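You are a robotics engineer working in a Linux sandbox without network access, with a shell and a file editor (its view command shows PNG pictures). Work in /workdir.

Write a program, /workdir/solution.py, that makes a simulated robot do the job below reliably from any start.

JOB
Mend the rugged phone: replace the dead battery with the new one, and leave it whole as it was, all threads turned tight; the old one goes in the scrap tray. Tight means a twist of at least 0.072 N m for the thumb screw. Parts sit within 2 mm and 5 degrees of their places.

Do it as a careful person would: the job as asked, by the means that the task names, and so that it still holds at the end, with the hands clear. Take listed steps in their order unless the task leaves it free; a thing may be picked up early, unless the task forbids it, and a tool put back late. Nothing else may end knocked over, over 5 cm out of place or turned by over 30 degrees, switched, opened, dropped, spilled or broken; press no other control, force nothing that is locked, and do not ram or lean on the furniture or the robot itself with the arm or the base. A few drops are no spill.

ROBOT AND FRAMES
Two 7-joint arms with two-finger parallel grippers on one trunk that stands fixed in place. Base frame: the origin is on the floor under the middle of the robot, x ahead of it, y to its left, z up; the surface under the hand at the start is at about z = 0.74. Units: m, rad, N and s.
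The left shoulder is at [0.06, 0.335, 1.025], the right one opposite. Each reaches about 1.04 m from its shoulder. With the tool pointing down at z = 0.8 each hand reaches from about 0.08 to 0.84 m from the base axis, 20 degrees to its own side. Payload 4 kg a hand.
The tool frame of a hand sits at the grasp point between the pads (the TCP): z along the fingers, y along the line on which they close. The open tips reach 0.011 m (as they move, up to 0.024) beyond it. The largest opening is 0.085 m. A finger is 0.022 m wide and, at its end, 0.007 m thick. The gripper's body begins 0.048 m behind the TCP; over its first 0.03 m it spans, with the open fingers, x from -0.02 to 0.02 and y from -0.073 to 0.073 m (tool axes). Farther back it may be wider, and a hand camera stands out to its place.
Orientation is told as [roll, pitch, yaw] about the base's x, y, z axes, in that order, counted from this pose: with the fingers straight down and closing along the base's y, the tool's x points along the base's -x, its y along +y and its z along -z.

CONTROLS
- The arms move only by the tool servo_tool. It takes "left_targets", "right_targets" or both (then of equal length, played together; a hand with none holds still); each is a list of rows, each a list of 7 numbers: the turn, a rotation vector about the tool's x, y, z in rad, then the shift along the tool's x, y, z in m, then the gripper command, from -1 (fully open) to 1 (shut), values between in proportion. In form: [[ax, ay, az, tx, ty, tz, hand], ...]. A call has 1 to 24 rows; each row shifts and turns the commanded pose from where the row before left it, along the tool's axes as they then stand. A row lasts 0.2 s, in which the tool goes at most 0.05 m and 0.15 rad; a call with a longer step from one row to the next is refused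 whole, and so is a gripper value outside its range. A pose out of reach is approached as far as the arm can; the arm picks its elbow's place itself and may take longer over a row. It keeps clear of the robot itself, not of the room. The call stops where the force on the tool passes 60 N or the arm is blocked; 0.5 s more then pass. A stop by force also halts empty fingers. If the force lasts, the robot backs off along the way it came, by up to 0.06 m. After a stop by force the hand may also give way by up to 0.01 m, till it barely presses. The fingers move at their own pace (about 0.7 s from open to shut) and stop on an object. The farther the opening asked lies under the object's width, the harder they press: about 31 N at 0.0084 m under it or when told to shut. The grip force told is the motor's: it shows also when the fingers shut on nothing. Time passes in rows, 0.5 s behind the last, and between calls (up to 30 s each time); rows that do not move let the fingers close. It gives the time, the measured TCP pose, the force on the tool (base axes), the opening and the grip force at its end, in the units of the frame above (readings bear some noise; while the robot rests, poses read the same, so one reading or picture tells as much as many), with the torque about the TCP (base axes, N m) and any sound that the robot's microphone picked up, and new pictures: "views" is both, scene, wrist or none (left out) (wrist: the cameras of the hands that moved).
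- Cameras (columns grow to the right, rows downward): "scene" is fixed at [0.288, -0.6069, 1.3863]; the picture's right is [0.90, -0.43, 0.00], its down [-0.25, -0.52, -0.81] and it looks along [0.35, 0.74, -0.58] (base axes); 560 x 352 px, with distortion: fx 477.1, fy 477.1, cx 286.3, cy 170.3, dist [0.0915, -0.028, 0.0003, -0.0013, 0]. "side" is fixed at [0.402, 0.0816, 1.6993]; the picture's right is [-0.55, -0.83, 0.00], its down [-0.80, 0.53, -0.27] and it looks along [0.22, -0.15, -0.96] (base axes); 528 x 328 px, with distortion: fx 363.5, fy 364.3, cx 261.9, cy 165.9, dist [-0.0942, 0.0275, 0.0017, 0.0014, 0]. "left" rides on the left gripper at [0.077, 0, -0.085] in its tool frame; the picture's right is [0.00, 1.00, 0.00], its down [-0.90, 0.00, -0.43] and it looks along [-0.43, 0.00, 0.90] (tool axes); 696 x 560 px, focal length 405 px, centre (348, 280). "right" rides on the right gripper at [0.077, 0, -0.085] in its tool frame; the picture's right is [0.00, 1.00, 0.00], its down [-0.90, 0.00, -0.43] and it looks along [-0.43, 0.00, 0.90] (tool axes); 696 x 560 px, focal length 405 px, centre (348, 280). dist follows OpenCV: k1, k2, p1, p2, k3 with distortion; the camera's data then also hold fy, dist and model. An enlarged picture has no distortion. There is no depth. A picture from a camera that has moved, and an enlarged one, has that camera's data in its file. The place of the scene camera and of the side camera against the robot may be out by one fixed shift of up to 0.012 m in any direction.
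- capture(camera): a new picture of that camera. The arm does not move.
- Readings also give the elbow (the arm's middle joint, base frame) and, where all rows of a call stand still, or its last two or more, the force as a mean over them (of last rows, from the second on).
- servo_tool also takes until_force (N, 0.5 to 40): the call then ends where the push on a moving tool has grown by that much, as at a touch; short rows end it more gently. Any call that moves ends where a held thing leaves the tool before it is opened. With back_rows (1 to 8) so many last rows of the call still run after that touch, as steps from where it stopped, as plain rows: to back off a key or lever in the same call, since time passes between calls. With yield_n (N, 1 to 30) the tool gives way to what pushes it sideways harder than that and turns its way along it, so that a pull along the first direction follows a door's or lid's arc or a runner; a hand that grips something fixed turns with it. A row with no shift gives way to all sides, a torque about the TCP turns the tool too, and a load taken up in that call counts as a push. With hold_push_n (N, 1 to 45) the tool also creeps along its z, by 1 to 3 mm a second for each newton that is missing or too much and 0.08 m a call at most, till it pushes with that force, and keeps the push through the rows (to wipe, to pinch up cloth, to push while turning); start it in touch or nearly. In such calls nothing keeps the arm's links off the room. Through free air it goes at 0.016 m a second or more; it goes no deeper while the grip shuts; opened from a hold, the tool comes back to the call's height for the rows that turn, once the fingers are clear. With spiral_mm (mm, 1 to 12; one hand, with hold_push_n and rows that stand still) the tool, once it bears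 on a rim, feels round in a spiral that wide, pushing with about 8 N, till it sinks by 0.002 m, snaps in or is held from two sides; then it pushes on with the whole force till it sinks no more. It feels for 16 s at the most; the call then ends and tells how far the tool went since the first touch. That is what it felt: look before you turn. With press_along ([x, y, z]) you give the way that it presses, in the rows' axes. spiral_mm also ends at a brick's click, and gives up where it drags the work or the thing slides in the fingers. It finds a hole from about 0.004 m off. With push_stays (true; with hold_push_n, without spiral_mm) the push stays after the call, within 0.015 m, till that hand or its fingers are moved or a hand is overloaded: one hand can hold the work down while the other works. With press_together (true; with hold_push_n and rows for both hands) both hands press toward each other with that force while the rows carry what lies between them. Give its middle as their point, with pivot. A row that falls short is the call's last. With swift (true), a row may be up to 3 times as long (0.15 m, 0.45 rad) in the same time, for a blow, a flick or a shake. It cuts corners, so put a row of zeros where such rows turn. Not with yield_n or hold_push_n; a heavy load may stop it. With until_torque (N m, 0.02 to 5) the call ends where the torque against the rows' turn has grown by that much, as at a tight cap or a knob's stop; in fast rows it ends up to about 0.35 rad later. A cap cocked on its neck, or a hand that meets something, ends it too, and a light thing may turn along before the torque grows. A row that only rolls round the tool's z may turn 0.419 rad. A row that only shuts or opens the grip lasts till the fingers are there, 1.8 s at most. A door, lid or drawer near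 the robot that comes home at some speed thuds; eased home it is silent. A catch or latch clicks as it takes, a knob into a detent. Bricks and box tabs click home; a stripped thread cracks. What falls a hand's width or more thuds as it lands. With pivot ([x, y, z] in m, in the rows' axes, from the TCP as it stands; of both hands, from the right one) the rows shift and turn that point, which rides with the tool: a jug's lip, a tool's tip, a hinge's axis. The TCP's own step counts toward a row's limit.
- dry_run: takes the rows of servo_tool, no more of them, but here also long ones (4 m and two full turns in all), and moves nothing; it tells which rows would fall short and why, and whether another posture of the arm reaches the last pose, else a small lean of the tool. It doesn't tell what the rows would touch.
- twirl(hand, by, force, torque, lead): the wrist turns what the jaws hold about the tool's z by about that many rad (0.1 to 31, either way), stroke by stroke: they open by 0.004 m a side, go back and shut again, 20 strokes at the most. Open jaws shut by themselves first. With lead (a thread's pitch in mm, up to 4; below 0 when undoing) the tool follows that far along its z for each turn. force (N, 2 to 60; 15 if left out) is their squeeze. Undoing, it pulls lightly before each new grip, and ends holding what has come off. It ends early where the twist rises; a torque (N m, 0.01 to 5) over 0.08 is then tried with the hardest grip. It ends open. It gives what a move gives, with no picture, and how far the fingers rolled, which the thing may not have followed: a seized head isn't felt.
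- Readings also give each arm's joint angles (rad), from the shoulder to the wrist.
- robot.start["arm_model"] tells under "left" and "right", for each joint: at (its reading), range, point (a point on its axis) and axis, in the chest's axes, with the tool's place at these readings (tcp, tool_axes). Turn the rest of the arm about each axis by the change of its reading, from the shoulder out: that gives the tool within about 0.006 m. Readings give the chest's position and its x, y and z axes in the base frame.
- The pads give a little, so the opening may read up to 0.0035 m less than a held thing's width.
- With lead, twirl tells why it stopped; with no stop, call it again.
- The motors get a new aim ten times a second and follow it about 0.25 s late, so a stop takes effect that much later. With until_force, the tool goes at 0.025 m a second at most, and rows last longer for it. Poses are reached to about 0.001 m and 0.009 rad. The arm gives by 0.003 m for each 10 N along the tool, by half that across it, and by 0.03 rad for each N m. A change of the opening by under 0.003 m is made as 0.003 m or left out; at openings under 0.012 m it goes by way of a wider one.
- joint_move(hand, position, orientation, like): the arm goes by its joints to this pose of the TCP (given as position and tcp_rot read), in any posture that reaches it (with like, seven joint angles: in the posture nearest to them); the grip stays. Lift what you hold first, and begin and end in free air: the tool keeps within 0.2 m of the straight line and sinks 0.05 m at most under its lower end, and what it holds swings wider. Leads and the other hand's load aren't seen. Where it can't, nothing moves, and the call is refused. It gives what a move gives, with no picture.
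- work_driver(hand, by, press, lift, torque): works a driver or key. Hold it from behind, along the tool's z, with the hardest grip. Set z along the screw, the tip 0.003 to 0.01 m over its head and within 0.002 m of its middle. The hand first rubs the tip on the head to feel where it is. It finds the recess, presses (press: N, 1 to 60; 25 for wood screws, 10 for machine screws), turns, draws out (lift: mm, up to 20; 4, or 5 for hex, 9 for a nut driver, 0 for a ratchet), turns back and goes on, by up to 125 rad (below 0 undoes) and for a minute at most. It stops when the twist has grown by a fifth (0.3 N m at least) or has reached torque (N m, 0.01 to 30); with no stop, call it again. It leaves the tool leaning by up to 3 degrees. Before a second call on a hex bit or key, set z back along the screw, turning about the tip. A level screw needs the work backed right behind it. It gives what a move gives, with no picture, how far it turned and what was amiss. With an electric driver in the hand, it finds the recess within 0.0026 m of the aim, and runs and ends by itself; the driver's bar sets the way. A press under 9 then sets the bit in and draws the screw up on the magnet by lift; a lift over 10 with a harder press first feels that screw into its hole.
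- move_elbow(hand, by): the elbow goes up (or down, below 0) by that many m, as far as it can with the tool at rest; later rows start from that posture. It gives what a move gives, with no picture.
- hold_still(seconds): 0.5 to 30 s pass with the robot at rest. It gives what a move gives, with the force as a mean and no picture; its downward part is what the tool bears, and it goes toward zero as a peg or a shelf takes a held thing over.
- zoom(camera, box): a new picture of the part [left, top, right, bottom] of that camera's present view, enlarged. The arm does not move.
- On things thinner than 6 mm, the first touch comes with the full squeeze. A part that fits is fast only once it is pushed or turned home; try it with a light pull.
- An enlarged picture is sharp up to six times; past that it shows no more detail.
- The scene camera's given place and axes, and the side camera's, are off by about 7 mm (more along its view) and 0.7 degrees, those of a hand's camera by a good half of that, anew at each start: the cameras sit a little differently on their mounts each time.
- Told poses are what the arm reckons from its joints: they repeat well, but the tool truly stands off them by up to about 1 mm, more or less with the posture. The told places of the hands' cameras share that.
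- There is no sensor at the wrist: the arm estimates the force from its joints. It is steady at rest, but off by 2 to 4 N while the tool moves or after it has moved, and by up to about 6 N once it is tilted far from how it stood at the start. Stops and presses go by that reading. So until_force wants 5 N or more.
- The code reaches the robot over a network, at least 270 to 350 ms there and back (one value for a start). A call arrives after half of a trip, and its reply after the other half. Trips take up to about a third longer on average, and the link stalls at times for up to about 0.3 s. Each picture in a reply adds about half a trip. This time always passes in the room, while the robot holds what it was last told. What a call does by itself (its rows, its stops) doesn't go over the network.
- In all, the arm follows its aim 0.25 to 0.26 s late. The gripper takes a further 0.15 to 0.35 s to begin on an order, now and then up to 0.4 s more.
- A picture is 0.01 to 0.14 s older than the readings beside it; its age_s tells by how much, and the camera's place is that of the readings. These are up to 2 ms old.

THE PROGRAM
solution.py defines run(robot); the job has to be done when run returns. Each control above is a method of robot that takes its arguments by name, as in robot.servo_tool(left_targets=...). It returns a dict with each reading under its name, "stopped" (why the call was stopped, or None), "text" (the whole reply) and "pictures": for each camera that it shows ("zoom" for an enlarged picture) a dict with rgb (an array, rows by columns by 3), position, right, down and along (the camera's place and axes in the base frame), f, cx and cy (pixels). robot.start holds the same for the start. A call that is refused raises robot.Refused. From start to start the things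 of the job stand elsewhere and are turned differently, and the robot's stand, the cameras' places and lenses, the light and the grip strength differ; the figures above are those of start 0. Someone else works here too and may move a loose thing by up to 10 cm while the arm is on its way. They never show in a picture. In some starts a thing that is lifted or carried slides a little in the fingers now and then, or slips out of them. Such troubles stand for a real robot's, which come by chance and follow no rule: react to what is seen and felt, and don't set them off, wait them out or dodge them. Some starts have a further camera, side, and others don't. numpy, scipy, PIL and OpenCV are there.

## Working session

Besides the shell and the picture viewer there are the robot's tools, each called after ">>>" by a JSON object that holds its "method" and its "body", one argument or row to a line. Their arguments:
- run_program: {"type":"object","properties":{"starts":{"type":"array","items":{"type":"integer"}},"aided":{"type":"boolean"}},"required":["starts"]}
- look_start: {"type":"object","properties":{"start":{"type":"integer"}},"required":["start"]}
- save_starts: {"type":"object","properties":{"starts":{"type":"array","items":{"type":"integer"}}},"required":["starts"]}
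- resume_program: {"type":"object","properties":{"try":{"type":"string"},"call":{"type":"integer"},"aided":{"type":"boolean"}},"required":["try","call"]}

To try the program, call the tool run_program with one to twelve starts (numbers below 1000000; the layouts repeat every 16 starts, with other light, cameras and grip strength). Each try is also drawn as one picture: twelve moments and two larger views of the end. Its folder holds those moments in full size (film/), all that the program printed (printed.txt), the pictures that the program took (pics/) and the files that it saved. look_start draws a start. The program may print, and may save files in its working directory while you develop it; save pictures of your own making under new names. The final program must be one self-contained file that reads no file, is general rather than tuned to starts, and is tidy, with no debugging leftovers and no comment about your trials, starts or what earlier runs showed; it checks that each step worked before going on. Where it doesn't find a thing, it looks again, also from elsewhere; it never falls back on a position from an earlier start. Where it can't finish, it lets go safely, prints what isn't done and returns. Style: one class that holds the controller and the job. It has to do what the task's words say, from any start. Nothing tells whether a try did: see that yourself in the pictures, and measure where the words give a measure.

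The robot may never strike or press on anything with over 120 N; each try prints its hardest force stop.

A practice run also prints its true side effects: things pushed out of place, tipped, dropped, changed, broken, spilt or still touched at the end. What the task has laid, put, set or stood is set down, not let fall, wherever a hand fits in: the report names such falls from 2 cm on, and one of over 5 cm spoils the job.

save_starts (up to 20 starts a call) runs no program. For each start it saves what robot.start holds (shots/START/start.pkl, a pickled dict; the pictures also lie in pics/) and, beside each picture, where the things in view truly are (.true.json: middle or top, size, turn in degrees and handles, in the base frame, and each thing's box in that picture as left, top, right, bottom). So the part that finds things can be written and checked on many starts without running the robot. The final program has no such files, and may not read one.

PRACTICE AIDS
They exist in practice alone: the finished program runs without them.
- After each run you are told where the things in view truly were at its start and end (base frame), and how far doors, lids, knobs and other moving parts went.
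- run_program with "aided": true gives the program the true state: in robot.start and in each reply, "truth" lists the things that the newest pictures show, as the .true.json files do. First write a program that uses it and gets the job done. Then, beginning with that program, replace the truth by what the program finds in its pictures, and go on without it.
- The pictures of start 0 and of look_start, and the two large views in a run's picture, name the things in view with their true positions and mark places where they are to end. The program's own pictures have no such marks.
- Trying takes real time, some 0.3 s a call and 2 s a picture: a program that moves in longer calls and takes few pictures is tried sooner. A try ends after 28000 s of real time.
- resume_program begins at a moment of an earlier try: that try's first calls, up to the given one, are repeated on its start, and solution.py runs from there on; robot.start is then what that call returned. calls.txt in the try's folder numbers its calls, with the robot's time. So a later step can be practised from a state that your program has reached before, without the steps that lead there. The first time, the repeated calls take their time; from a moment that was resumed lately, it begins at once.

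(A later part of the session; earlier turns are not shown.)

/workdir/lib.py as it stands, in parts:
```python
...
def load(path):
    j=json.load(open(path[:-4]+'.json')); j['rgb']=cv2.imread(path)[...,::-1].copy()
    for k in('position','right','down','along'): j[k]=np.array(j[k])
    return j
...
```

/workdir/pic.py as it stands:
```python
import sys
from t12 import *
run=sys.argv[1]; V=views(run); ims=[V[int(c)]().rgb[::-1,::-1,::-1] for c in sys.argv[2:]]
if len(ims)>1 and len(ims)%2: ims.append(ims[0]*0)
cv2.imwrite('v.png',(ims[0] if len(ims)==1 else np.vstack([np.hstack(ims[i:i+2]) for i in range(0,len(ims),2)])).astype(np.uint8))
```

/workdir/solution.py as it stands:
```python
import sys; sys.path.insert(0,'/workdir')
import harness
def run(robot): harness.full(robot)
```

>>> {"method": "run_program", "body": {
  "starts": [192,194,195,196,199,200,201,202,203,204,206,207]
}}

```text
start 192: the program ran to its end; ended at 1052 s after 399 calls; force stops 0; side effects: none; picture: runs/069_start192/film.png
truly, at the start (base frame, m): new battery middle [0.683, -0.166, 0.747], turned -86.0 degrees; back cover middle [0.669, -0.02, 0.769], turned -90.0 degrees; thumb screw middle [0.61, -0.02, 0.775], turned -90.0 degrees; thumb screw middle [0.728, -0.02, 0.775], turned -90.0 degrees; fix scrap top [0.516, -0.033, 0.744], turned -90.0 degrees; scrap tray middle [0.516, -0.033, 0.755], turned -90.0 degrees; rugged phone middle [0.678, -0.02, 0.762], turned -90.0 degrees
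truly, at the end (base frame, m): new battery middle [0.662, -0.02, 0.76], turned -91.0 degrees; back cover middle [0.67, -0.019, 0.769], turned -91.0 degrees; thumb screw middle [0.61, -0.019, 0.775], turned -2.0 degrees; thumb screw middle [0.728, -0.02, 0.775], turned -21.0 degrees; dead battery middle [0.521, -0.031, 0.747], turned -90.0 degrees; fix scrap top [0.516, -0.033, 0.744], turned -90.0 degrees; scrap tray middle [0.516, -0.033, 0.755], turned -90.0 degrees; rugged phone middle [0.678, -0.02, 0.762], turned -91.0 degrees
ALL DONE

start 194: the program ran to its end; ended at 1184 s after 462 calls; force stops 0; side effects: none; picture: runs/069_start194/film.png
truly, at the start (base frame, m): new battery middle [0.735, -0.181, 0.747], turned -58.0 degrees; back cover middle [0.669, 0.03, 0.769], turned -90.0 degrees; thumb screw middle [0.61, 0.03, 0.775], turned -90.0 degrees; thumb screw middle [0.728, 0.03, 0.775], turned -90.0 degrees; fix scrap top [0.668, 0.22, 0.744], turned -90.0 degrees; scrap tray middle [0.668, 0.22, 0.755], turned -90.0 degrees; rugged phone middle [0.678, 0.03, 0.762], turned -90.0 degrees
truly, at the end (base frame, m): new battery middle [0.66, 0.031, 0.76], turned -91.0 degrees; back cover middle [0.668, 0.031, 0.769], turned -90.0 degrees; thumb screw middle [0.609, 0.031, 0.775], turned -5.0 degrees; thumb screw middle [0.727, 0.03, 0.775], turned 7.0 degrees; dead battery middle [0.678, 0.224, 0.747], turned -139.0 degrees; fix scrap top [0.668, 0.22, 0.744], turned -90.0 degrees; rugged phone middle [0.677, 0.03, 0.762], turned -90.0 degrees; scrap tray middle [0.668, 0.22, 0.755], turned -90.0 degrees
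711.6 Trouble: the connector has slid in the fingers.
ALL DONE

start 195: the program ran to its end; ended at 517 s after 184 calls; force stops 0; side effects: none; picture: runs/069_start195/film.png
truly, at the start (base frame, m): new battery middle [0.663, -0.331, 0.747], turned -57.0 degrees; back cover middle [0.619, -0.12, 0.769], turned -90.0 degrees; thumb screw middle [0.56, -0.12, 0.775], turned -90.0 degrees; thumb screw middle [0.678, -0.12, 0.775], turned -90.0 degrees; fix scrap top [0.618, 0.07, 0.744], turned -90.0 degrees; scrap tray middle [0.618, 0.07, 0.755], turned -90.0 degrees; rugged phone middle [0.628, -0.12, 0.762], turned -90.0 degrees
truly, at the end (base frame, m): new battery middle [0.663, -0.331, 0.747], turned -57.0 degrees; back cover middle [0.445, -0.283, 0.745], turned -90.0 degrees; battery connector middle [0.646, -0.119, 0.765], turned -90.0 degrees; battery bracket middle [0.606, -0.119, 0.767], turned -90.0 degrees; thumb screw middle [0.386, -0.283, 0.751], turned 28.0 degrees; thumb screw middle [0.504, -0.284, 0.751], turned 27.0 degrees; dead battery middle [0.611, -0.12, 0.76], turned -90.0 degrees; fix scrap top [0.618, 0.07, 0.744], turned -90.0 degrees; rugged phone middle [0.627, -0.119, 0.762], turned -90.0 degrees; scrap tray middle [0.618, 0.07, 0.755], turned -90.0 degrees
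317.9 Trouble: the left hand did not find the rim of the phone.
344.3 Trouble: the left hand did not find the rim of the phone.
370.6 Trouble: the left hand did not find the rim of the phone.
397.0 Trouble: the left hand did not find the rim of the phone.
423.5 Trouble: the left hand did not find the rim of the phone.
450.1 Trouble: the left hand did not find the rim of the phone.
476.4 Trouble: the left hand did not find the rim of the phone.
502.8 Trouble: the left hand did not find the rim of the phone.
FAILED take off the bracket

start 196: the program ran to its end; ended at 1131 s after 452 calls; force stops 0; side effects: none; picture: runs/069_start196/film.png
truly, at the start (base frame, m): new battery middle [0.747, -0.286, 0.747], turned -65.0 degrees; back cover middle [0.719, -0.07, 0.769], turned -90.0 degrees; thumb screw middle [0.66, -0.07, 0.775], turned -90.0 degrees; thumb screw middle [0.778, -0.07, 0.775], turned -90.0 degrees; fix scrap top [0.718, 0.12, 0.744], turned -90.0 degrees; scrap tray middle [0.718, 0.12, 0.755], turned -90.0 degrees; rugged phone middle [0.728, -0.07, 0.762], turned -90.0 degrees
truly, at the end (base frame, m): new battery middle [0.711, -0.07, 0.76], turned -90.0 degrees; back cover middle [0.719, -0.069, 0.769], turned -90.0 degrees; thumb screw middle [0.66, -0.07, 0.775], turned -3.0 degrees; thumb screw middle [0.778, -0.07, 0.775], turned 31.0 degrees; dead battery middle [0.726, 0.121, 0.747], turned -145.0 degrees; fix scrap top [0.718, 0.12, 0.744], turned -90.0 degrees; rugged phone middle [0.728, -0.07, 0.762], turned -90.0 degrees
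559.4 Trouble: the new battery slipped out of the fingers.
614.8 Trouble: the connector has slid in the fingers.
ALL DONE

start 199: the program ran to its end; ended at 940 s after 376 calls; force stops 0; side effects: none; picture: runs/069_start199/film.png
truly, at the start (base frame, m): new battery middle [0.595, -0.185, 0.753], turned -121.0 degrees; back cover middle [0.619, -0.02, 0.769], turned -90.0 degrees; thumb screw middle [0.56, -0.02, 0.775], turned -90.0 degrees; thumb screw middle [0.678, -0.02, 0.775], turned -90.0 degrees; fix scrap top [0.618, 0.17, 0.744], turned -90.0 degrees; scrap tray middle [0.618, 0.17, 0.755], turned -90.0 degrees; rugged phone middle [0.628, -0.02, 0.762], turned -90.0 degrees
truly, at the end (base frame, m): new battery middle [0.611, -0.02, 0.76], turned -90.0 degrees; back cover middle [0.619, -0.02, 0.769], turned -90.0 degrees; thumb screw middle [0.56, -0.019, 0.775], turned -9.0 degrees; thumb screw middle [0.678, -0.02, 0.775], turned 0.0 degrees; dead battery middle [0.622, 0.172, 0.747], turned -138.0 degrees; fix scrap top [0.618, 0.17, 0.744], turned -90.0 degrees; rugged phone middle [0.628, -0.02, 0.762], turned -90.0 degrees; scrap tray middle [0.618, 0.17, 0.755], turned -90.0 degrees
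521.8 Trouble: the new battery slipped out of the fingers.
ALL DONE

start 200: the program ran to its end; ended at 906 s after 351 calls; force stops 0; side effects: none; picture: runs/069_start200/film.png
truly, at the start (base frame, m): new battery middle [0.589, -0.229, 0.753], turned -102.0 degrees; back cover middle [0.619, -0.07, 0.769], turned -90.0 degrees; thumb screw middle [0.56, -0.07, 0.775], turned -90.0 degrees; thumb screw middle [0.678, -0.07, 0.775], turned -90.0 degrees; fix scrap top [0.618, 0.12, 0.744], turned -90.0 degrees; scrap tray middle [0.618, 0.12, 0.755], turned -90.0 degrees; rugged phone middle [0.628, -0.07, 0.762], turned -90.0 degrees
truly, at the end (base frame, m): new battery middle [0.611, -0.07, 0.76], turned -90.0 degrees; back cover middle [0.619, -0.07, 0.769], turned -90.0 degrees; thumb screw middle [0.56, -0.07, 0.775], turned -6.0 degrees; thumb screw middle [0.678, -0.07, 0.775], turned 3.0 degrees; dead battery middle [0.623, 0.121, 0.747], turned -90.0 degrees; fix scrap top [0.618, 0.12, 0.744], turned -90.0 degrees; rugged phone middle [0.628, -0.07, 0.762], turned -90.0 degrees; scrap tray middle [0.618, 0.12, 0.755], turned -90.0 degrees
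ALL DONE

start 201: the program ran to its end; ended at 988 s after 391 calls; force stops 0; side effects: none; picture: runs/069_start201/film.png
truly, at the start (base frame, m): new battery middle [0.627, -0.174, 0.747], turned -84.0 degrees; back cover middle [0.619, 0.03, 0.769], turned -90.0 degrees; thumb screw middle [0.56, 0.03, 0.775], turned -90.0 degrees; thumb screw middle [0.678, 0.03, 0.775], turned -90.0 degrees; fix scrap top [0.618, 0.22, 0.744], turned -90.0 degrees; rugged phone middle [0.628, 0.03, 0.762], turned -90.0 degrees; scrap tray middle [0.618, 0.22, 0.755], turned -90.0 degrees; leaflet middle [0.868, -0.071, 0.873], turned -89.0 degrees
truly, at the end (base frame, m): new battery middle [0.611, 0.03, 0.76], turned -90.0 degrees; back cover middle [0.619, 0.03, 0.769], turned -90.0 degrees; thumb screw middle [0.56, 0.029, 0.775], turned -10.0 degrees; thumb screw middle [0.678, 0.03, 0.775], turned -24.0 degrees; dead battery middle [0.625, 0.221, 0.747], turned -136.0 degrees; fix scrap top [0.618, 0.22, 0.744], turned -90.0 degrees; rugged phone middle [0.628, 0.03, 0.762], turned -90.0 degrees; scrap tray middle [0.618, 0.22, 0.755], turned -90.0 degrees
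424.3 Trouble: the connector slipped out of the fingers.
ALL DONE

start 202: the program ran to its end; ended at 896 s after 338 calls; force stops 0; side effects: none; picture: runs/069_start202/film.png
truly, at the start (base frame, m): new battery middle [0.635, -0.201, 0.747], turned -87.0 degrees; back cover middle [0.619, -0.02, 0.769], turned -90.0 degrees; thumb screw middle [0.56, -0.02, 0.775], turned -90.0 degrees; thumb screw middle [0.678, -0.02, 0.775], turned -90.0 degrees; fix scrap top [0.618, 0.17, 0.744], turned -90.0 degrees; scrap tray middle [0.618, 0.17, 0.755], turned -90.0 degrees; rugged phone middle [0.628, -0.02, 0.762], turned -90.0 degrees; leaflet middle [0.858, 0.052, 0.873], turned -91.0 degrees
truly, at the end (base frame, m): new battery middle [0.611, -0.019, 0.76], turned -91.0 degrees; back cover middle [0.62, -0.019, 0.769], turned -90.0 degrees; thumb screw middle [0.56, -0.019, 0.775], turned -7.0 degrees; thumb screw middle [0.678, -0.02, 0.775], turned -2.0 degrees; dead battery middle [0.623, 0.171, 0.747], turned -138.0 degrees; fix scrap top [0.618, 0.17, 0.744], turned -90.0 degrees; rugged phone middle [0.628, -0.02, 0.762], turned -90.0 degrees; scrap tray middle [0.618, 0.17, 0.755], turned -90.0 degrees
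ALL DONE

start 203: the program ran to its end; ended at 1133 s after 433 calls; force stops 0; side effects: none; picture: runs/069_start203/film.png
truly, at the start (base frame, m): new battery middle [0.767, -0.273, 0.747], turned -122.0 degrees; back cover middle [0.719, -0.07, 0.769], turned -90.0 degrees; thumb screw middle [0.66, -0.07, 0.775], turned -90.0 degrees; thumb screw middle [0.778, -0.07, 0.775], turned -90.0 degrees; fix scrap top [0.718, 0.12, 0.744], turned -90.0 degrees; scrap tray middle [0.718, 0.12, 0.755], turned -90.0 degrees; rugged phone middle [0.728, -0.07, 0.762], turned -90.0 degrees
truly, at the end (base frame, m): new battery middle [0.711, -0.07, 0.76], turned -90.0 degrees; back cover middle [0.719, -0.07, 0.769], turned -91.0 degrees; thumb screw middle [0.66, -0.069, 0.775], turned -1.0 degrees; thumb screw middle [0.778, -0.07, 0.775], turned 1.0 degrees; dead battery middle [0.727, 0.124, 0.747], turned -145.0 degrees; fix scrap top [0.718, 0.12, 0.744], turned -90.0 degrees; rugged phone middle [0.728, -0.07, 0.762], turned -90.0 degrees
688.9 Trouble: the bracket has slid in the fingers.
ALL DONE

start 204: the program ran to its end; ended at 1126 s after 527 calls; force stops 0; side effects: none; picture: runs/069_start204/film.png
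truly, at the start (base frame, m): new battery middle [0.638, -0.173, 0.747], turned -113.0 degrees; back cover middle [0.619, -0.02, 0.769], turned -90.0 degrees; thumb screw middle [0.56, -0.02, 0.775], turned -90.0 degrees; thumb screw middle [0.678, -0.02, 0.775], turned -90.0 degrees; fix scrap top [0.618, 0.17, 0.744], turned -90.0 degrees; scrap tray middle [0.618, 0.17, 0.755], turned -90.0 degrees; rugged phone middle [0.628, -0.02, 0.762], turned -90.0 degrees; leaflet middle [0.863, -0.026, 0.873], turned -86.0 degrees
truly, at the end (base frame, m): new battery middle [0.602, -0.02, 0.763], turned -90.0 degrees; back cover middle [0.444, -0.189, 0.745], turned -90.0 degrees; battery connector middle [0.606, -0.251, 0.748], turned -90.0 degrees; battery bracket middle [0.654, -0.304, 0.747], turned -90.0 degrees; thumb screw middle [0.385, -0.188, 0.751], turned 30.0 degrees; thumb screw middle [0.503, -0.188, 0.751], turned 30.0 degrees; dead battery middle [0.624, 0.172, 0.747], turned -138.0 degrees; fix scrap top [0.618, 0.17, 0.744], turned -90.0 degrees; rugged phone middle [0.628, -0.02, 0.762], turned -90.0 degrees; scrap tray middle [0.618, 0.17, 0.755], turned -90.0 degrees
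484.9 Trouble: the new battery slipped out of the fingers.
577.1 Trouble: the new battery could not be gripped.
667.2 Trouble: the new battery could not be gripped.
757.3 Trouble: the new battery could not be gripped.
848.2 Trouble: the new battery could not be gripped.
938.5 Trouble: the new battery could not be gripped.
1028.6 Trouble: the new battery could not be gripped.
1119.3 Trouble: the new battery could not be gripped.
FAILED put in the new battery

start 206: the program ran to its end; ended at 1046 s after 413 calls; force stops 0; side effects: none; picture: runs/069_start206/film.png
truly, at the start (base frame, m): new battery middle [0.674, -0.215, 0.747], turned -109.0 degrees; back cover middle [0.619, -0.02, 0.769], turned -90.0 degrees; thumb screw middle [0.56, -0.02, 0.775], turned -90.0 degrees; thumb screw middle [0.678, -0.02, 0.775], turned -90.0 degrees; fix scrap top [0.618, 0.17, 0.744], turned -90.0 degrees; scrap tray middle [0.618, 0.17, 0.755], turned -90.0 degrees; rugged phone middle [0.628, -0.02, 0.762], turned -90.0 degrees; leaflet middle [0.849, 0.052, 0.873], turned -87.0 degrees
truly, at the end (base frame, m): new battery middle [0.611, -0.02, 0.76], turned -89.0 degrees; back cover middle [0.619, -0.02, 0.769], turned -89.0 degrees; thumb screw middle [0.56, -0.021, 0.775], turned -10.0 degrees; thumb screw middle [0.678, -0.02, 0.775], turned -10.0 degrees; dead battery middle [0.623, 0.172, 0.747], turned -138.0 degrees; fix scrap top [0.618, 0.17, 0.744], turned -90.0 degrees; rugged phone middle [0.628, -0.02, 0.762], turned -89.0 degrees; scrap tray middle [0.618, 0.17, 0.755], turned -90.0 degrees
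445.9 Trouble: the dead battery slipped out of the fingers.
583.7 Trouble: the connector has slid in the fingers.
620.6 Trouble: the connector has slid in the fingers.
695.6 Trouble: the bracket has slid in the fingers.
ALL DONE

start 207: the program ran to its end; ended at 1147 s after 452 calls; force stops 0; side effects: none; picture: runs/069_start207/film.png
truly, at the start (base frame, m): new battery middle [0.664, -0.176, 0.747], turned -92.0 degrees; back cover middle [0.669, 0.03, 0.769], turned -90.0 degrees; thumb screw middle [0.61, 0.03, 0.775], turned -90.0 degrees; thumb screw middle [0.728, 0.03, 0.775], turned -90.0 degrees; fix scrap top [0.668, 0.22, 0.744], turned -90.0 degrees; rugged phone middle [0.678, 0.03, 0.762], turned -90.0 degrees; scrap tray middle [0.668, 0.22, 0.755], turned -90.0 degrees; leaflet middle [0.933, -0.075, 0.873], turned -90.0 degrees
truly, at the end (base frame, m): new battery middle [0.661, 0.03, 0.76], turned -90.0 degrees; back cover middle [0.669, 0.03, 0.769], turned -90.0 degrees; thumb screw middle [0.61, 0.031, 0.775], turned -5.0 degrees; thumb screw middle [0.728, 0.03, 0.775], turned 4.0 degrees; dead battery middle [0.676, 0.224, 0.747], turned -138.0 degrees; fix scrap top [0.668, 0.22, 0.744], turned -90.0 degrees; rugged phone middle [0.678, 0.03, 0.762], turned -90.0 degrees; scrap tray middle [0.668, 0.22, 0.755], turned -90.0 degrees
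710.5 Trouble: the bracket has slid in the fingers.
ALL DONE
```

```bash
cd /workdir && cp job.py solution.py; awk '/#### STEP 5 /,0' runs/069_start195/log.txt | grep -v "match(\|spot(" | head -48 | sed -e 's/the commanded pose[^[]*//' -e "s/'position.*'like'/../" | cut -c1-330; grep "\] l[0-9]" runs/067_start179/log.txt | sed -e "s/'position.*'like'/../" | sed -n 3,6p | cut -c1-260
```

```text
#### STEP 5 take off the bracket 300.4
  >remove(bracket)
  >choose_spots(bracket)
      [104] r12  t=304.9 p=[0.5915, -0.3085, 0.9162] e=[-0.5 -1.1 -0. ] r=[0.005, -0.002, -0.387] F=[-0.9, 0.0, 1.5] Tz=0.1 w=0.0853 g=0.0   
      [105] capture
    free_spots(view, [ 0.6357 -0.325   0.7412], 0.1700, 0.7412, [0.0700, 0.0700], blu) = [[ 0.5897 -0.351   0.7412], [ 0.6177 -0.269   0.7412], [ 0.6957 -0.401   0.7412]] cpu0.1
  >hold_phone()
  >free_phone()
  >swing(left, [ 0.5746 -0.0934  0.8562  2.2499  1.0472  0.    ], [0.3500, 0.85)
      [106] l0 {'hand': 'left', ..: [0.35, 0.85, 0, 2.1, 0.6, -0.95, -0.1]} t=312.6 p=[0.5616, -0.077, 0.868] e=[ 181.5 -357.2 -186.4] r=[-0.005, 1.044, 2.243] F=[-2.8, -1.3, -0.5] Tz=0.15 w=0.0 g=30.8 elb=[0.325, 0.197, 1.3239] j7=-0.087  
      [107] l3  t=314.0 p=[0.5615, -0.0775, 0.7958] e=[-0.  -0.3 -0.5] r=[0.007, 1.051, 2.26] F=[-3.5, -1.9, 0.0] Tz=0.31 w=0.0 g=31.3 elb=[0.365, 0.163, 1.2611] j7=-0.03  
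      [108] l10 {'until_force': 6} t=316.2 p=[0.5612, -0.078, 0.7913] e=[-0.3 -0.8 12. ] r=[0.003, 1.058, 2.257] F=[-3.7, -1.9, 0.2] Tz=0.3 w=0.0 g=30.8 elb=[0.3689, 0.1613, 1.2561] j7=-0.021 row 7 (left hand): FORCE; 
      [109] l7 {'until_force': 6} t=317.9 p=[0.5613, -0.078, 0.7913] e=[-0.2 -0.8 12.1] r=[0.0, 1.054, 2.253] F=[-3.9, -1.5, 0.0] Tz=0.36 w=0.0 g=32.8 elb=[0.368, 0.1609, 1.256] j7=-0.021 row 4 (left hand): FORCE; 
    touch([ 0.5746 -0.0934  0.7762]) = 0.0032
!!! Trouble: the left hand did not find the rim of the phone.
  >let_go()
  >release()
      [110] r1  t=318.9 p=[0.5915, -0.3083, 0.9161] e=[ 0.   0.  -0.1] r=[0.005, -0.002, -0.387] F=[-0.3, -0.9, 1.3] Tz=0.1 w=0.0853 g=0.0   
      [111] r5  t=320.7 p=[0.5913, -0.3086, 0.928] e=[-0.2 -0.3 -0.2] r=[0.005, -0.002, -0.387] F=[0.0, 0.4, -0.4] Tz=0.06 w=0.0853 g=0.1   
  >remove(bracket)
  >choose_spots(bracket)
      [112] r4  t=322.4 p=[0.5916, -0.3072, 0.9157] e=[-0.5  0.2 -0.5] r=[0.005, -0.002, -0.387] F=[-0.9, -1.4, 1.7] Tz=0.17 w=0.0853 g=0.1   
      [113] capture
    free_spots(view, [ 0.6357 -0.325   0.7412], 0.1700, 0.7412, [0.0700, 0.0700], blu) = [[ 0.5897 -0.351   0.7412], [ 0.6217 -0.265   0.7412], [ 0.6977 -0.399   0.7412]] cpu0.2
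  >hold_phone()
  >free_phone()
      [114] l6  t=325.2 p=[0.561, -0.0769, 0.8783] e=[-0.5  0.3 -0.4] r=[0.0, 1.054, 2.253] F=[-2.4, -1.1, -0.8] Tz=0.13 w=0.0 g=31.2 elb=[0.3189, 0.2001, 1.33] j7=-0.089  
  >swing(left, [0.38 0.28 1.03 2.1  0.   0.  ], [0.2000, 0.1000, 0, 1.8000 ..7])
      [115] l0 {'hand': 'left', ..: [0.2, 0.1, 0, 1.8, 0, 1.3, 0.8]} t=332.1 p=[0.3799, 0.2801, 1.0544] e=[-181.6  357.3  175.7] r=[-0.006, -0.002, 2.105] F=[-0.8, -0.7, -0.7] Tz=0.01 w=0.0 g=31.1 elb=[0.0798, 0.333, 1.445] j7=0.88  
  >swing(left, [ 0.5746 -0.0934  0.8562  2.2499  1.0472  0.    ], [0.3500, 0.85)
      [116] l0 {'hand': 'left', ..: [0.35, 0.85, 0, 2.1, 0.6, -0.95, -0.1]} t=339.0 p=[0.5615, -0.0773, 0.8683] e=[ 181.6 -357.4 -186.1] r=[-0.003, 1.045, 2.248] F=[-3.0, -1.8, -0.2] Tz=0.27 w=0.0 g=31.2 elb=[0.3231, 0.1929, 1.3239] j7=-0.098  
      [117] l3  t=340.5 p=[0.5612, -0.077, 0.7959] e=[-0.3  0.2 -0.3] r=[0.009, 1.049, 2.256] F=[-3.7, -1.0, -1.0] Tz=0.3 w=0.0 g=31.4 elb=[0.3669, 0.166, 1.2621] j7=-0.028  
      [118] l10 {'until_force': 6} t=342.6 p=[0.5613, -0.0771, 0.7913] e=[-0.2  0.1 12.1] r=[0.005, 1.054, 2.253] F=[-4.1, -0.7, 0.0] Tz=0.31 w=0.0 g=31.2 elb=[0.37, 0.165, 1.2561] j7=-0.019 row 7 (left hand): FORCE; 
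      [119] l7 {'until_force': 6} t=344.3 p=[0.5612, -0.0772, 0.7912] e=[-0.3 -0.  12. ] r=[0.004, 1.059, 2.251] F=[-4.1, -0.7, 0.4] Tz=0.31 w=0.0 g=30.9 elb=[0.3711, 0.165, 1.2549] j7=-0.016 row 4 (left hand): FORCE; 
    touch([ 0.5746 -0.0934  0.7762]) = 0.0032
!!! Trouble: the left hand did not find the rim of the phone.
  >let_go()
  >release()
      [120] r1  t=345.3 p=[0.5916, -0.3072, 0.9158] e=[ 0.   0.  -0.1] r=[0.005, -0.002, -0.387] F=[-2.1, -0.2, 0.8] Tz=0.12 w=0.0853 g=0.1   
      [121] r5  t=347.2 p=[0.5918, -0.3071, 0.9275] e=[ 0.2  0.1 -0.4] r=[0.005, -0.002, -0.387] F=[-0.8, -0.4, -1.5] Tz=-0.03 w=0.0853 g=0.0   
  >remove(bracket)
  >choose_spots(bracket)
      [122] r4  t=348.8 p=[0.5921, -0.3072, 0.9163] e=[0.  0.2 0.1] r=[0.005, -0.002, -0.387] F=[-0.7, -0.8, 1.1] Tz=-0.02 w=0.0853 g=0.0   
      [123] capture
    free_spots(view, [ 0.6357 -0.325   0.7412], 0.1700, 0.7412, [0.0700, 0.0700], blu) = [[ 0.5897 -0.351   0.7412], [ 0.6197 -0.267   0.7412], [ 0.6957 -0.401   0.7412]] cpu0.2
  >hold_phone()
  >free_phone()
      [124] l6  t=351.6 p=[0.5615, -0.0776, 0.8783] e=[-0.  -0.4 -0.4] r=[0.004, 1.047, 2.252] F=[-2.4, -1.1, -0.6] Tz=0.05 w=0.0 g=31.4 elb=[0.32, 0.2029, 1.3301] j7=-0.093  
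      [106] l0 {'hand': 'left', ..: [0.35, 0.85, 0, 2.1, 0.6, -0.95, -0.1]} t=310.7 p=[0.5632, -0.0774, 0.8719] e=[ 183.1 -357.9 -181.6] r=[0.0, 1.042, 2.248] F=[1.7, 0.1, 2.1] Tz=-0.47 w=0.0 g=26.5 elb=[0.317, 0.189, 1.327] j7=-0.145  
      [107] l3  t=312.2 p=[0.5636, -0.0769, 0.7991] e=[ 0.5  0.4 -0.6] r=[0.0, 1.054, 2.248] F=[1.4, -1.9, 1.3] Tz=-0.21 w=0.0 g=26.1 elb=[0.3618, 0.1589, 1.2631] j7=-0.061  
      [108] l10 {'until_force': 6} t=314.7 p=[0.5636, -0.0772, 0.7913] e=[0.5 0.  8.7] r=[-0.002, 1.054, 2.248] F=[0.9, 0.1, 4.1] Tz=-0.33 w=0.0 g=26.1 elb=[0.366, 0.1571, 1.256] j7=-0.052 row 8 (left hand): FORCE; the commanded pose now lies on the row's line
      [109] l5 {'hold_push_n': 30, 'push_stays': True} t=316.6 p=[0.5642, -0.0782, 0.791] e=[ 1.1 -1.  -0.4] r=[-0.009, 1.08, 2.239] F=[-6.7, 7.0, 26.2] Tz=-0.36 w=0.0 g=25.8 elb=[0.3701, 0.1559, 1.249] j7=-0.038  
```

```bash
cd /workdir && awk '/#### STEP 8 /,0' runs/069_start204/log.txt | grep -v "match(\|spot(" | awk '/slipped/{f=1} f' | head -62 | sed -e 's/the commanded pose[^[]*//' | cut -c1-200
```

```text
!!! Trouble: the new battery slipped out of the fingers.
  >let_go()
  >release()
      [187] r1  t=486.3 p=[0.6115, -0.0198, 0.7991] e=[0.1 0.1 0.1] r=[-0.002, 0.0, -1.574] F=[1.4, -2.1, -1.1] Tz=-0.01 w=0.0532 g=0.1   
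      [188] r5  t=488.1 p=[0.6112, -0.0198, 0.8109] e=[-0.2  0.1 -0.1] r=[-0.002, 0.002, -1.574] F=[0.6, -1.3, -1.2] Tz=0.06 w=0.0532 g=0.0   
  >install(new battery)
  >find(new battery)
  >seek(new battery, [ 0.6114 -0.0199     nan])
  >free_phone()
  >measure(new battery, (0.6111,-0.0201,0.7640)y0.2t0.0)
      [189] r6  t=490.1 p=[0.6109, -0.0257, 0.829] e=[-0.2 -0.2 -0. ] r=[0.0, 0.0, -1.565] F=[0.5, -0.9, -2.0] Tz=-0.13 w=0.0852 g=0.0   
      [190] capture
    recognise(view, new battery, (0.6111,-0.0201,0.7640)y0.2t0.0, 0.0500) = (0.6024,-0.0197,0.7670)y0.3t6.3 cpu1.2
    measure(new battery, (0.6111,-0.0201,0.7640)y0.2t0.0) = (0.6024,-0.0197,0.7670)y0.3t6.3
    seek(new battery, [ 0.6114 -0.0199     nan]) = (0.6024,-0.0197,0.7670)y0.3t6.3
    find(new battery) = (0.6024,-0.0197,0.7670)y0.3t6.3
  >fetch(new battery)
  >find(new battery)
  >measure(new battery, (0.6024,-0.0197,0.7670)y0.3t6.3)
      [191] r4  t=493.5 p=[0.6022, -0.0255, 0.8316] e=[-0.2 -0.4 -0.4] r=[0.0, 0.0, -1.565] F=[1.5, -1.8, -1.5] Tz=0.11 w=0.0852 g=0.1   
      [192] capture
    recognise(view, new battery, (0.6024,-0.0197,0.7670)y0.3t6.3, 0.0500) = (0.6024,-0.0197,0.7668)y0.3t6.2 cpu0.4
    measure(new battery, (0.6024,-0.0197,0.7670)y0.3t6.3) = (0.6024,-0.0197,0.7668)y0.3t6.2
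    find(new battery) = (0.6024,-0.0197,0.7668)y0.3t6.2
  >choose_spots(new battery)
      [193] r8  t=496.9 p=[0.6048, -0.2186, 0.9192] e=[ 0.3 -0.3  0.1] r=[0.002, 0.002, -0.222] F=[0.8, -2.2, -2.0] Tz=0.01 w=0.0852 g=0.0   
      [194] capture
    free_spots(view, [ 0.6505 -0.2287  0.7441], 0.1700, 0.7441, [0.0900, 0.0700], blu) = [[ 0.6505 -0.1987  0.7441], [ 0.5985 -0.2987  0.7441], [ 0.6445 -0.3787  0.7441]] cpu0.1
  >shift(new battery)
  >find(new battery)
  >measure(new battery, (0.6024,-0.0197,0.7668)y0.3t6.2)
      [195] r8  t=500.1 p=[0.602, -0.0247, 0.8315] e=[-0.4  0.4 -0.3] r=[0.0, 0.005, -1.564] F=[-0.4, -1.1, -1.2] Tz=-0.06 w=0.0852 g=0.0   
      [196] capture
    recognise(view, new battery, (0.6024,-0.0197,0.7668)y0.3t6.2, 0.0500) = (0.6026,-0.0195,0.7669)y0.2t6.3 cpu0.4
    measure(new battery, (0.6024,-0.0197,0.7668)y0.3t6.2) = (0.6026,-0.0195,0.7669)y0.2t6.3
    find(new battery) = (0.6026,-0.0195,0.7669)y0.2t6.3
  >take(new battery, (0.6026,-0.0195,0.7669)y0.2t6.3, -1.5708, 0)
      [197] r4  t=502.6 p=[0.6053, -0.0193, 0.8129] e=[ 0.   0.1 -0.4] r=[-0.114, -0.005, -1.571] F=[-0.1, -0.4, -1.6] Tz=-0.16 w=0.0631 g=0.0   
      [198] r6 {'until_force': 8} t=504.6 p=[0.6061, -0.0193, 0.7914] e=[ 0.8  0.1 -0.2] r=[-0.112, -0.005, -1.571] F=[2.0, -1.5, -0.4] Tz=0.0 w=0.0631 g=0.0   
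      [199] r13 {'until_force': 6} t=507.3 p=[0.605, -0.0197, 0.7836] e=[ 2.2 -0.2 14.9] r=[-0.115, -0.005, -1.571] F=[2.3, -1.4, 0.1] Tz=-0.04 w=0.0631 g=0.5  row 9 (right hand): FORCE; 
      [200] r9 {'until_force': 6} t=509.0 p=[0.6053, -0.0196, 0.7835] e=[ 2.5 -0.1 14.8] r=[-0.114, -0.005, -1.571] F=[2.2, -1.3, -0.7] Tz=-0.17 w=0.0631 g=0.0  row 4 (right hand): FORCE; 
    touch([ 0.6012 -0.0196  0.7538], [0.1091 0.0054 0.994 ]) = 0.0060
      [201] r5  t=510.8 p=[0.605, -0.0195, 0.7953] e=[ 0.5 -0.1 -0.3] r=[-0.112, -0.005, -1.571] F=[0.9, -0.5, -1.5] Tz=-0.06 w=0.0631 g=0.0   
    take(new battery, (0.6026,-0.0195,0.7669)y0.2t6.3, -1.5708, 0) = False
  >find(new battery)
  >measure(new battery, (0.6026,-0.0195,0.7669)y0.2t6.3)
      [202] r6  t=512.8 p=[0.6032, -0.0242, 0.8318] e=[ 0.6  0.7 -0.1] r=[-0.002, -0.003, -1.564] F=[0.0, 0.2, -0.6] Tz=-0.08 w=0.0852 g=0.0   
      [203] capture
    recognise(view, new battery, (0.6026,-0.0195,0.7669)y0.2t6.3, 0.0500) = (0.6026,-0.0194,0.7670)y0.3t6.2 cpu0.4
    measure(new battery, (0.6026,-0.0195,0.7669)y0.2t6.3) = (0.6026,-0.0194,0.7670)y0.3t6.2
    find(new battery) = (0.6026,-0.0194,0.7670)y0.3t6.2
  >take(new battery, (0.6026,-0.0194,0.7670)y0.3t6.2, 0.0000, 0)
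      [204] r7  t=516.2 p=[0.6058, -0.0195, 0.8153] e=[ 0.3 -0.2 -0. ] r=[-0.007, 0.107, 0.004] F=[-0.2, -0.5, -0.3] Tz=-0.21 w=0.0544 g=0.1   
      [205] r6 {'until_force': 8} t=518.3 p=[0.6051, -0.019, 0.7931] e=[-0.4  0.3 -0.6] r=[-0.009, 0.107, 0.004] F=[0.9, -0.8, 0.9] Tz=-0.13 w=0.0544 g=0.1   
      [206] r13 {'until_force': 6} t=520.2 p=[0.6048, -0.019, 0.7912] e=[ 1.8  0.4 20.4] r=[-0.002, 0.103, 0.005] F=[1.1, -0.5, 1.7] Tz=-0.04 w=0.0544 g=0.0  row 6 (right hand): FORCE; 
      [207] r12 {'until_force': 6} t=521.8 p=[0.6048, -0.0185, 0.7912] e=[ 1.8  0.9 20.4] r=[0.0, 0.105, 0.005] F=[0.4, -0.1, 2.1] Tz=-0.06 w=0.0544 g=0.4  row 4 (right hand): FORCE; 
    touch([ 0.6014 -0.0194  0.7559], [0.1087 0.0051 0.9941]) = 0.0115
      [208] r5  t=523.6 p=[0.6046, -0.0194, 0.8029] e=[-0.6 -0.2 -0.2] r=[-0.007, 0.108, 0.005] F=[0.3, -0.9, -1.0] Tz=-0.15 w=0.0544 g=0.0   
    take(new battery, (0.6026,-0.0194,0.7670)y0.3t6.2, 0.0000, 0) = False
  >find(new battery)
  >measure(new battery, (0.6026,-0.0194,0.7670)y0.3t6.2)
      [209] r9  t=526.6 p=[0.6025, -0.0247, 0.8315] e=[-0.1  0.1 -0.5] r=[-0.001, 0.003, -1.569] F=[1.4, -0.4, -1.2] Tz=0.07 w=0.0852 g=0.1   
```

```bash
cd /workdir && grep -A12 ">feel" runs/069_start195/log.txt | head -40 | sed -e 's/the commanded pose[^[]*//' | cut -c1-220; for r in runs/06[279]_start*; do grep -m1 "^    feel(" $r/log.txt | awk '{printf "%s ",$NF}'; done; python3 pic.py 069_start204 190 203
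```

```text
  >feel([ 0.6184 -0.1204  0.7711])
      [28] r4  t=61.5 p=[0.6184, -0.12, 0.8145] e=[-0.   0.4  0.4] r=[-0.002, 0.0, 3.136] F=[-0.4, -1.1, -0.7] Tz=0.12 w=0.0 g=34.1   
      [29] r23 {'until_force': 6} t=64.9 p=[0.6184, -0.1202, 0.796] e=[-0.   0.2 21.8] r=[-0.002, 0.0, 3.136] F=[0.8, -0.2, 2.1] Tz=0.17 w=0.0 g=34.2  row 13 (right hand): FORCE; 
      [30] r13 {'until_force': 6} t=66.5 p=[0.6182, -0.1202, 0.796] e=[-0.2  0.2 21.9] r=[-0.002, 0.0, 3.136] F=[0.6, -0.7, 1.5] Tz=0.16 w=0.0 g=34.4  row 4 (right hand): FORCE; 
    touch([ 0.6184 -0.1204  0.7591]) = 0.0129
      [31] r4  t=68.2 p=[0.6183, -0.12, 0.8061] e=[-0.1  0.4  0.1] r=[-0.002, 0.0, 3.136] F=[-1.1, 0.1, 0.0] Tz=0.03 w=0.0 g=34.7   
    feel([ 0.6184 -0.1204  0.7711]) = 0.7720
    calibrate([view, view, view, view ..11], [(0.6199,-0.1188,0.7703)y-0.8t0.9, (0.6) = [[-0.0023  0.0001 -0.0007 -0.0073  0.005   0.0014], (0.6181,-0.1201,0.7720)y-0.0t0.0, 1.8484] cpu0.3
=== checkpoint 1 call 31 t=68.2
#### STEP 2 undo the far screw 68.2
  >undo_screw(1)
  >count_turns(1)
  >feel([ 0.6772 -0.1201  0.781 ])
      [32] r7  t=70.7 p=[0.6773, -0.1197, 0.8122] e=[0.1 0.4 0.2] r=[-0.002, 0.0, 3.138] F=[-1.1, -0.5, 0.2] Tz=0.27 w=0.0 g=34.6   
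      [33] r9 {'until_force': 6} t=73.2 p=[0.6771, -0.1207, 0.8048] e=[-0.2 -0.6  8.8] r=[-0.002, -0.002, 3.136] F=[-1.1, 0.1, 1.3] Tz=0.18 w=0.0 g=34.8  row 8 (right hand): FORCE; 
    touch([ 0.6772 -0.1201  0.781 ]) = -0.0002
      [34] r4  t=74.9 p=[0.6774, -0.1206, 0.8151] e=[ 0.2 -0.5  0.3] r=[-0.003, 0.0, 3.136] F=[0.1, 0.3, -0.5] Tz=0.08 w=0.0 g=34.3   
    feel([ 0.6772 -0.1201  0.781 ]) = 0.7808
    count_turns(1) = 0.0000
  >run_screw(1, 5.3000)
  >reach_screw(1)
      [35] r7  t=77.1 p=[0.6771, -0.1209, 0.8103] e=[-0.1 -0.8 -0.9] r=[-0.001, 0.002, -2.627] F=[0.3, -0.9, 0.6] Tz=0.29 w=0.0279 g=0.0   
      [36] r5 {'until_force': 8} t=79.0 p=[0.6773, -0.1199, 0.7971] e=[ 0.1  0.2 -0.1] r=[0.0, 0.002, -2.627] F=[-1.3, -0.7, 0.9] Tz=0.22 w=0.0279 g=0.1   
  >turn_screw(1, 5.3000)
      [37] r9  t=83.8 p=[0.6775, -0.1199, 0.7973] e=[0.3 0.2 0.1] r=[-0.002, -0.007, 0.864] F=[-0.7, -0.4, -0.1] Tz=0.05 w=0.0153 g=23.3   
--
  >feel([ 0.6772 -0.1201  0.7845])
      [55] r13  t=167.1 p=[0.6772, -0.1202, 0.8158] e=[ 0.  -0.1  0.3] r=[0.0, 0.002, 3.14] F=[-2.4, -0.1, -1.0] Tz=0.04 w=0.0 g=33.8   
      [56] r9 {'until_force': 6} t=169.3 p=[0.6772, -0.1205, 0.8087] e=[ 0.  -0.4  9.2] r=[0.0, 0.002, 3.14] F=[-0.9, 0.0, 1.4] Tz=-0.03 w=0.0 g=33.7  row 7 (right hand): FORCE; 
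    touch([ 0.6772 -0.1201  0.7845]) = 0.0002
      [57] r4  t=171.0 p=[0.6775, -0.1199, 0.8185] e=[ 0.3  0.2 -0.2] r=[0.0, 0.002, 3.14] F=[-0.6, -0.2, -1.6] Tz=-0.05 w=0.0 g=33.9   
    feel([ 0.6772 -0.1201  0.7845]) = 0.7847
    count_turns(1) = 5.5714
=== checkpoint 2 call 57 t=171.0
#### STEP 3 undo the near screw 171.0
  >undo_screw(-1)
  >count_turns(-1)
  >feel([ 0.559  -0.1201  0.781 ])
      [58] r8  t=173.4 p=[0.5591, -0.1198, 0.8113] e=[ 0.1  0.3 -0.7] r=[-0.004, 0.003, 3.139] F=[-1.9, -0.3, 0.7] Tz=0.13 w=0.0 g=33.7   
      [59] r9 {'until_force': 6} t=175.6 p=[0.5594, -0.1194, 0.8058] e=[0.4 0.7 9.8] r=[-0.004, 0.003, 3.139] F=[-1.9, 1.0, 1.3] Tz=0.2 w=0.0 g=33.5  row 6 (right hand): FORCE; 
0.7747 0.7750 0.7748 0.7747 0.7749 0.7750 0.7747 0.7747 0.7747 0.7750 0.7750 0.7752 0.7743 0.7746 0.7754 0.7748 0.7748 0.7748 0.7748 0.7750 0.7749 0.7758 0.7746 0.7742 0.7749 0.7748 0.7720 0.7752 0.7747 0.7750 0.7747 0.7754 0.7745 0.7749 0.7753 0.7747 
```

View /workdir/v.png

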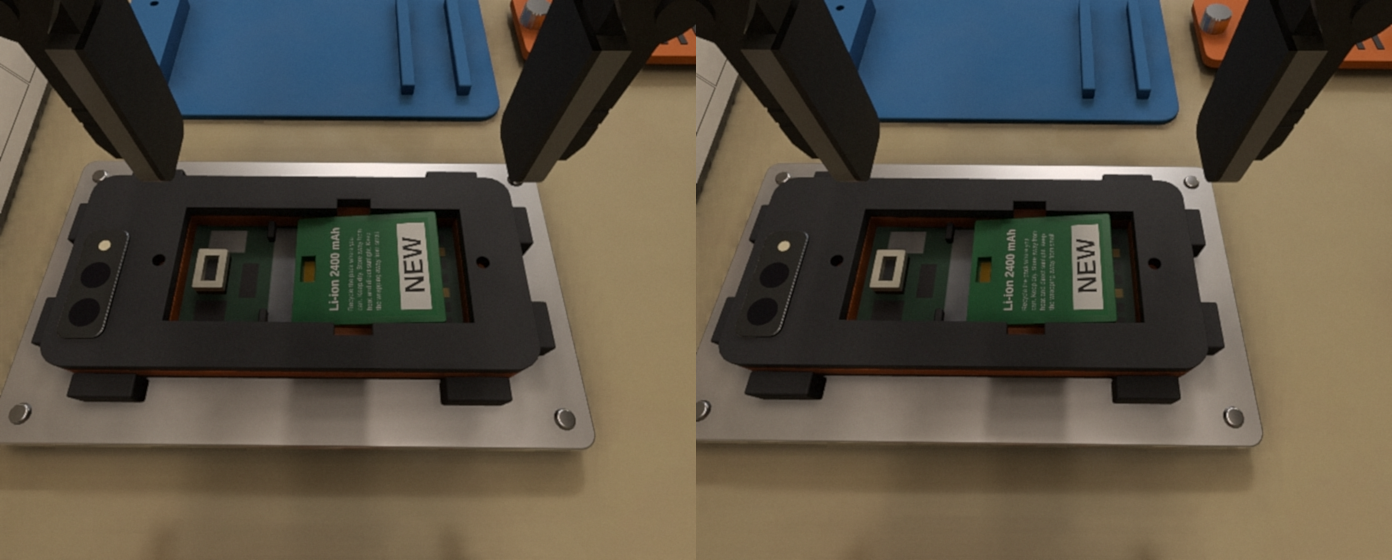

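```bash
cd /workdir && for r in 069_start195 067_start179; do echo $r; awk '/#### STEP 4 /,/#### STEP 5 /' runs/$r/log.txt | grep -B1 "touch(" | grep -v "^--" | sed -e 's/the commanded pose[^[]*//' | cut -c1-170;  grep -m1 calibrate runs/$r/log.txt | cut -c60-; sed -n 2,8p runs/$r/log.txt | sed -e "s/'position.*'like'/../" | cut -c1-250; done; python3 - <<'E'
import json,glob
for r in ('069_start195','067_start179'):
    d=json.load(open(f'runs/{r}/pics/000_right.json')); print({k:v for k,v in d.items() if k in('position','age_s','f')})
E
head -c 600 runs/069_start195/calls.txt
```

```text
069_start195
      [90] r9 {'until_force': 6} t=280.5 p=[0.6179, -0.1197, 0.7847] e=[ 0.1  0.4 15.8] r=[-0.002, 0.005, 3.138] F=[-1.6, -0.7, 2.4] Tz=0.05 w=0.0673 g=0.2  row 3 (right 
    touch([ 0.6178 -0.1201  0.7539], [ 0. -0.  1.]) = 0.0068
      [99] r13 {'until_force': 6} t=295.1 p=[0.4439, -0.2846, 0.7646] e=[-0.3  0.4  9.7] r=[-0.003, 0.003, 3.138] F=[-0.4, -2.2, -0.2] Tz=0.23 w=0.0581 g=42.3  row 9 (rig
    touch([ 0.4442 -0.285   0.7399]) = 0.0007
88,0.7703)y-0.8t0.9, (0.6) = [[-0.0023  0.0001 -0.0007 -0.0073  0.005   0.0014], (0.6181,-0.1201,0.7720)y-0.0t0.0, 1.8484] cpu0.3
  >get_ready()
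  >swing(left, [0.38 0.28 1.03 2.1  0.   0.  ], [0.2000, 0.1000, 0, 1.8000 ..7])
      [1] l0 {'hand': 'left', ..: [0.2, 0.1, 0, 1.8, 0, 1.3, 0.8]} t=5.6 p=[0.3801, 0.2802, 1.0544] e=[-69.5 184.4 -18.7] r=[0.004, 0.0, 2.098] F=[0.9, -0.9, -0.3] Tz=0.06 w=0.0853 g=0.0 elb=[0.082, 0.332, 1.4448] j7=0.897  
      [2] l1  t=7.8 p=[0.3802, 0.28, 1.0542] e=[ 0.1 -0.2 -0.2] r=[0.006, 0.0, 2.098] F=[0.8, -0.8, -0.3] Tz=0.05 w=0.0 g=30.3 elb=[0.082, 0.332, 1.4448] j7=0.897  
  >swing(right, [ 0.48 -0.22  1.02 -0.2   0.    0.  ], [-0.3000, 0.5000, -0.950)
      [3] r0 {'hand': 'right', ..: [-0.3, 0.5, -0.95, 1.45, 0.42, 1.42, 2.3]} t=15.1 p=[0.4798, -0.2204, 1.0438] e=[ 47.9 109.5 -30.4] r=[-0.004, 0.002, -0.197] F=[-1.3, 0.1, -0.1] Tz=0.04 w=0.0853 g=0.1   
=== checkpoint 0 call 3 t=15.1
067_start179
      [90] r9 {'until_force': 6} t=277.6 p=[0.619, -0.1194, 0.7874] e=[ 0.1  0.7 15.1] r=[-0.002, -0.002, 3.142] F=[0.3, -0.3, 2.3] Tz=0.03 w=0.0672 g=0.5  row 4 (right h
    touch([ 0.6189 -0.1201  0.7573], [ 0. -0.  1.]) = 0.0061
      [99] r13 {'until_force': 6} t=292.9 p=[0.4456, -0.286, 0.7663] e=[0.3 0.2 8.9] r=[-0.004, -0.004, -3.142] F=[0.4, -0.6, 2.0] Tz=0.18 w=0.0579 g=35.2  row 11 (right 
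    touch([ 0.4453 -0.2863  0.7424]) = -0.0001
88,0.7790)y-0.1t0.2, (0.6) = [[ 0.0002 -0.0027  0.0042 -0.0016 -0.0065 -0.0033], (0.6197,-0.1202,0.7754)y-0.1t0.0, 0.4317] cpu0.2
  >get_ready()
  >swing(left, [0.38 0.28 1.03 2.1  0.   0.  ], [0.2000, 0.1000, 0, 1.8000 ..7])
      [1] l0 {'hand': 'left', ..: [0.2, 0.1, 0, 1.8, 0, 1.3, 0.8]} t=5.4 p=[0.3801, 0.2805, 1.0535] e=[-74.3 209.5   2.9] r=[0.0, 0.002, 2.102] F=[3.6, 0.6, 0.2] Tz=0.06 w=0.0852 g=0.1 elb=[0.0799, 0.3321, 1.4449] j7=0.894  
      [2] l1  t=7.7 p=[0.3801, 0.2804, 1.0538] e=[ 0.  -0.1  0.3] r=[-0.002, 0.002, 2.102] F=[3.6, 0.6, 0.1] Tz=0.06 w=0.0 g=26.0 elb=[0.0799, 0.3321, 1.4449] j7=0.894  
  >swing(right, [ 0.48 -0.22  1.02 -0.2   0.    0.  ], [-0.3000, 0.5000, -0.950)
      [3] r0 {'hand': 'right', ..: [-0.3, 0.5, -0.95, 1.45, 0.42, 1.42, 2.3]} t=10.2 p=[0.48, -0.2202, 1.044] e=[ 43.6 104.1 -47.5] r=[0.0, -0.002, -0.201] F=[0.7, -0.5, 2.1] Tz=-0.04 w=0.0852 g=0.1   
=== checkpoint 0 call 3 t=10.2
{'position': [0.3544, -0.331, 1.1586], 'f': 405.3, 'age_s': 0.093}
{'position': [0.3599, -0.3231, 1.1759], 'f': 405.3, 'age_s': 0.028}
1 5.6 s joint_move
2 7.8 s servo_tool
3 15.1 s joint_move
4 17.5 s servo_tool
5 17.9 s capture
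6 24.1 s servo_tool
7 24.4 s capture
8 26.9 s servo_tool
9 27.2 s capture
10 30.7 s servo_tool
11 31.1 s capture
12 33.5 s servo_tool
13 33.9 s capture
14 37.0 s servo_tool
15 37.4 s capture
16 39.7 s servo_tool
17 40.0 s capture
18 44.9 s servo_tool
19 45.2 s capture
20 49.2 s servo_tool
21 49.6 s capture
22 52.0 s servo_tool
23 52.4 s capture
24 55.1 s servo_tool
25 55.5 s capture
26 59.0 s servo_tool
27 59.4 s capture
28 61.5 s servo_tool
29 64.9 s servo_tool
30 66.5 s servo_tool
31 68.2 s servo_t
```

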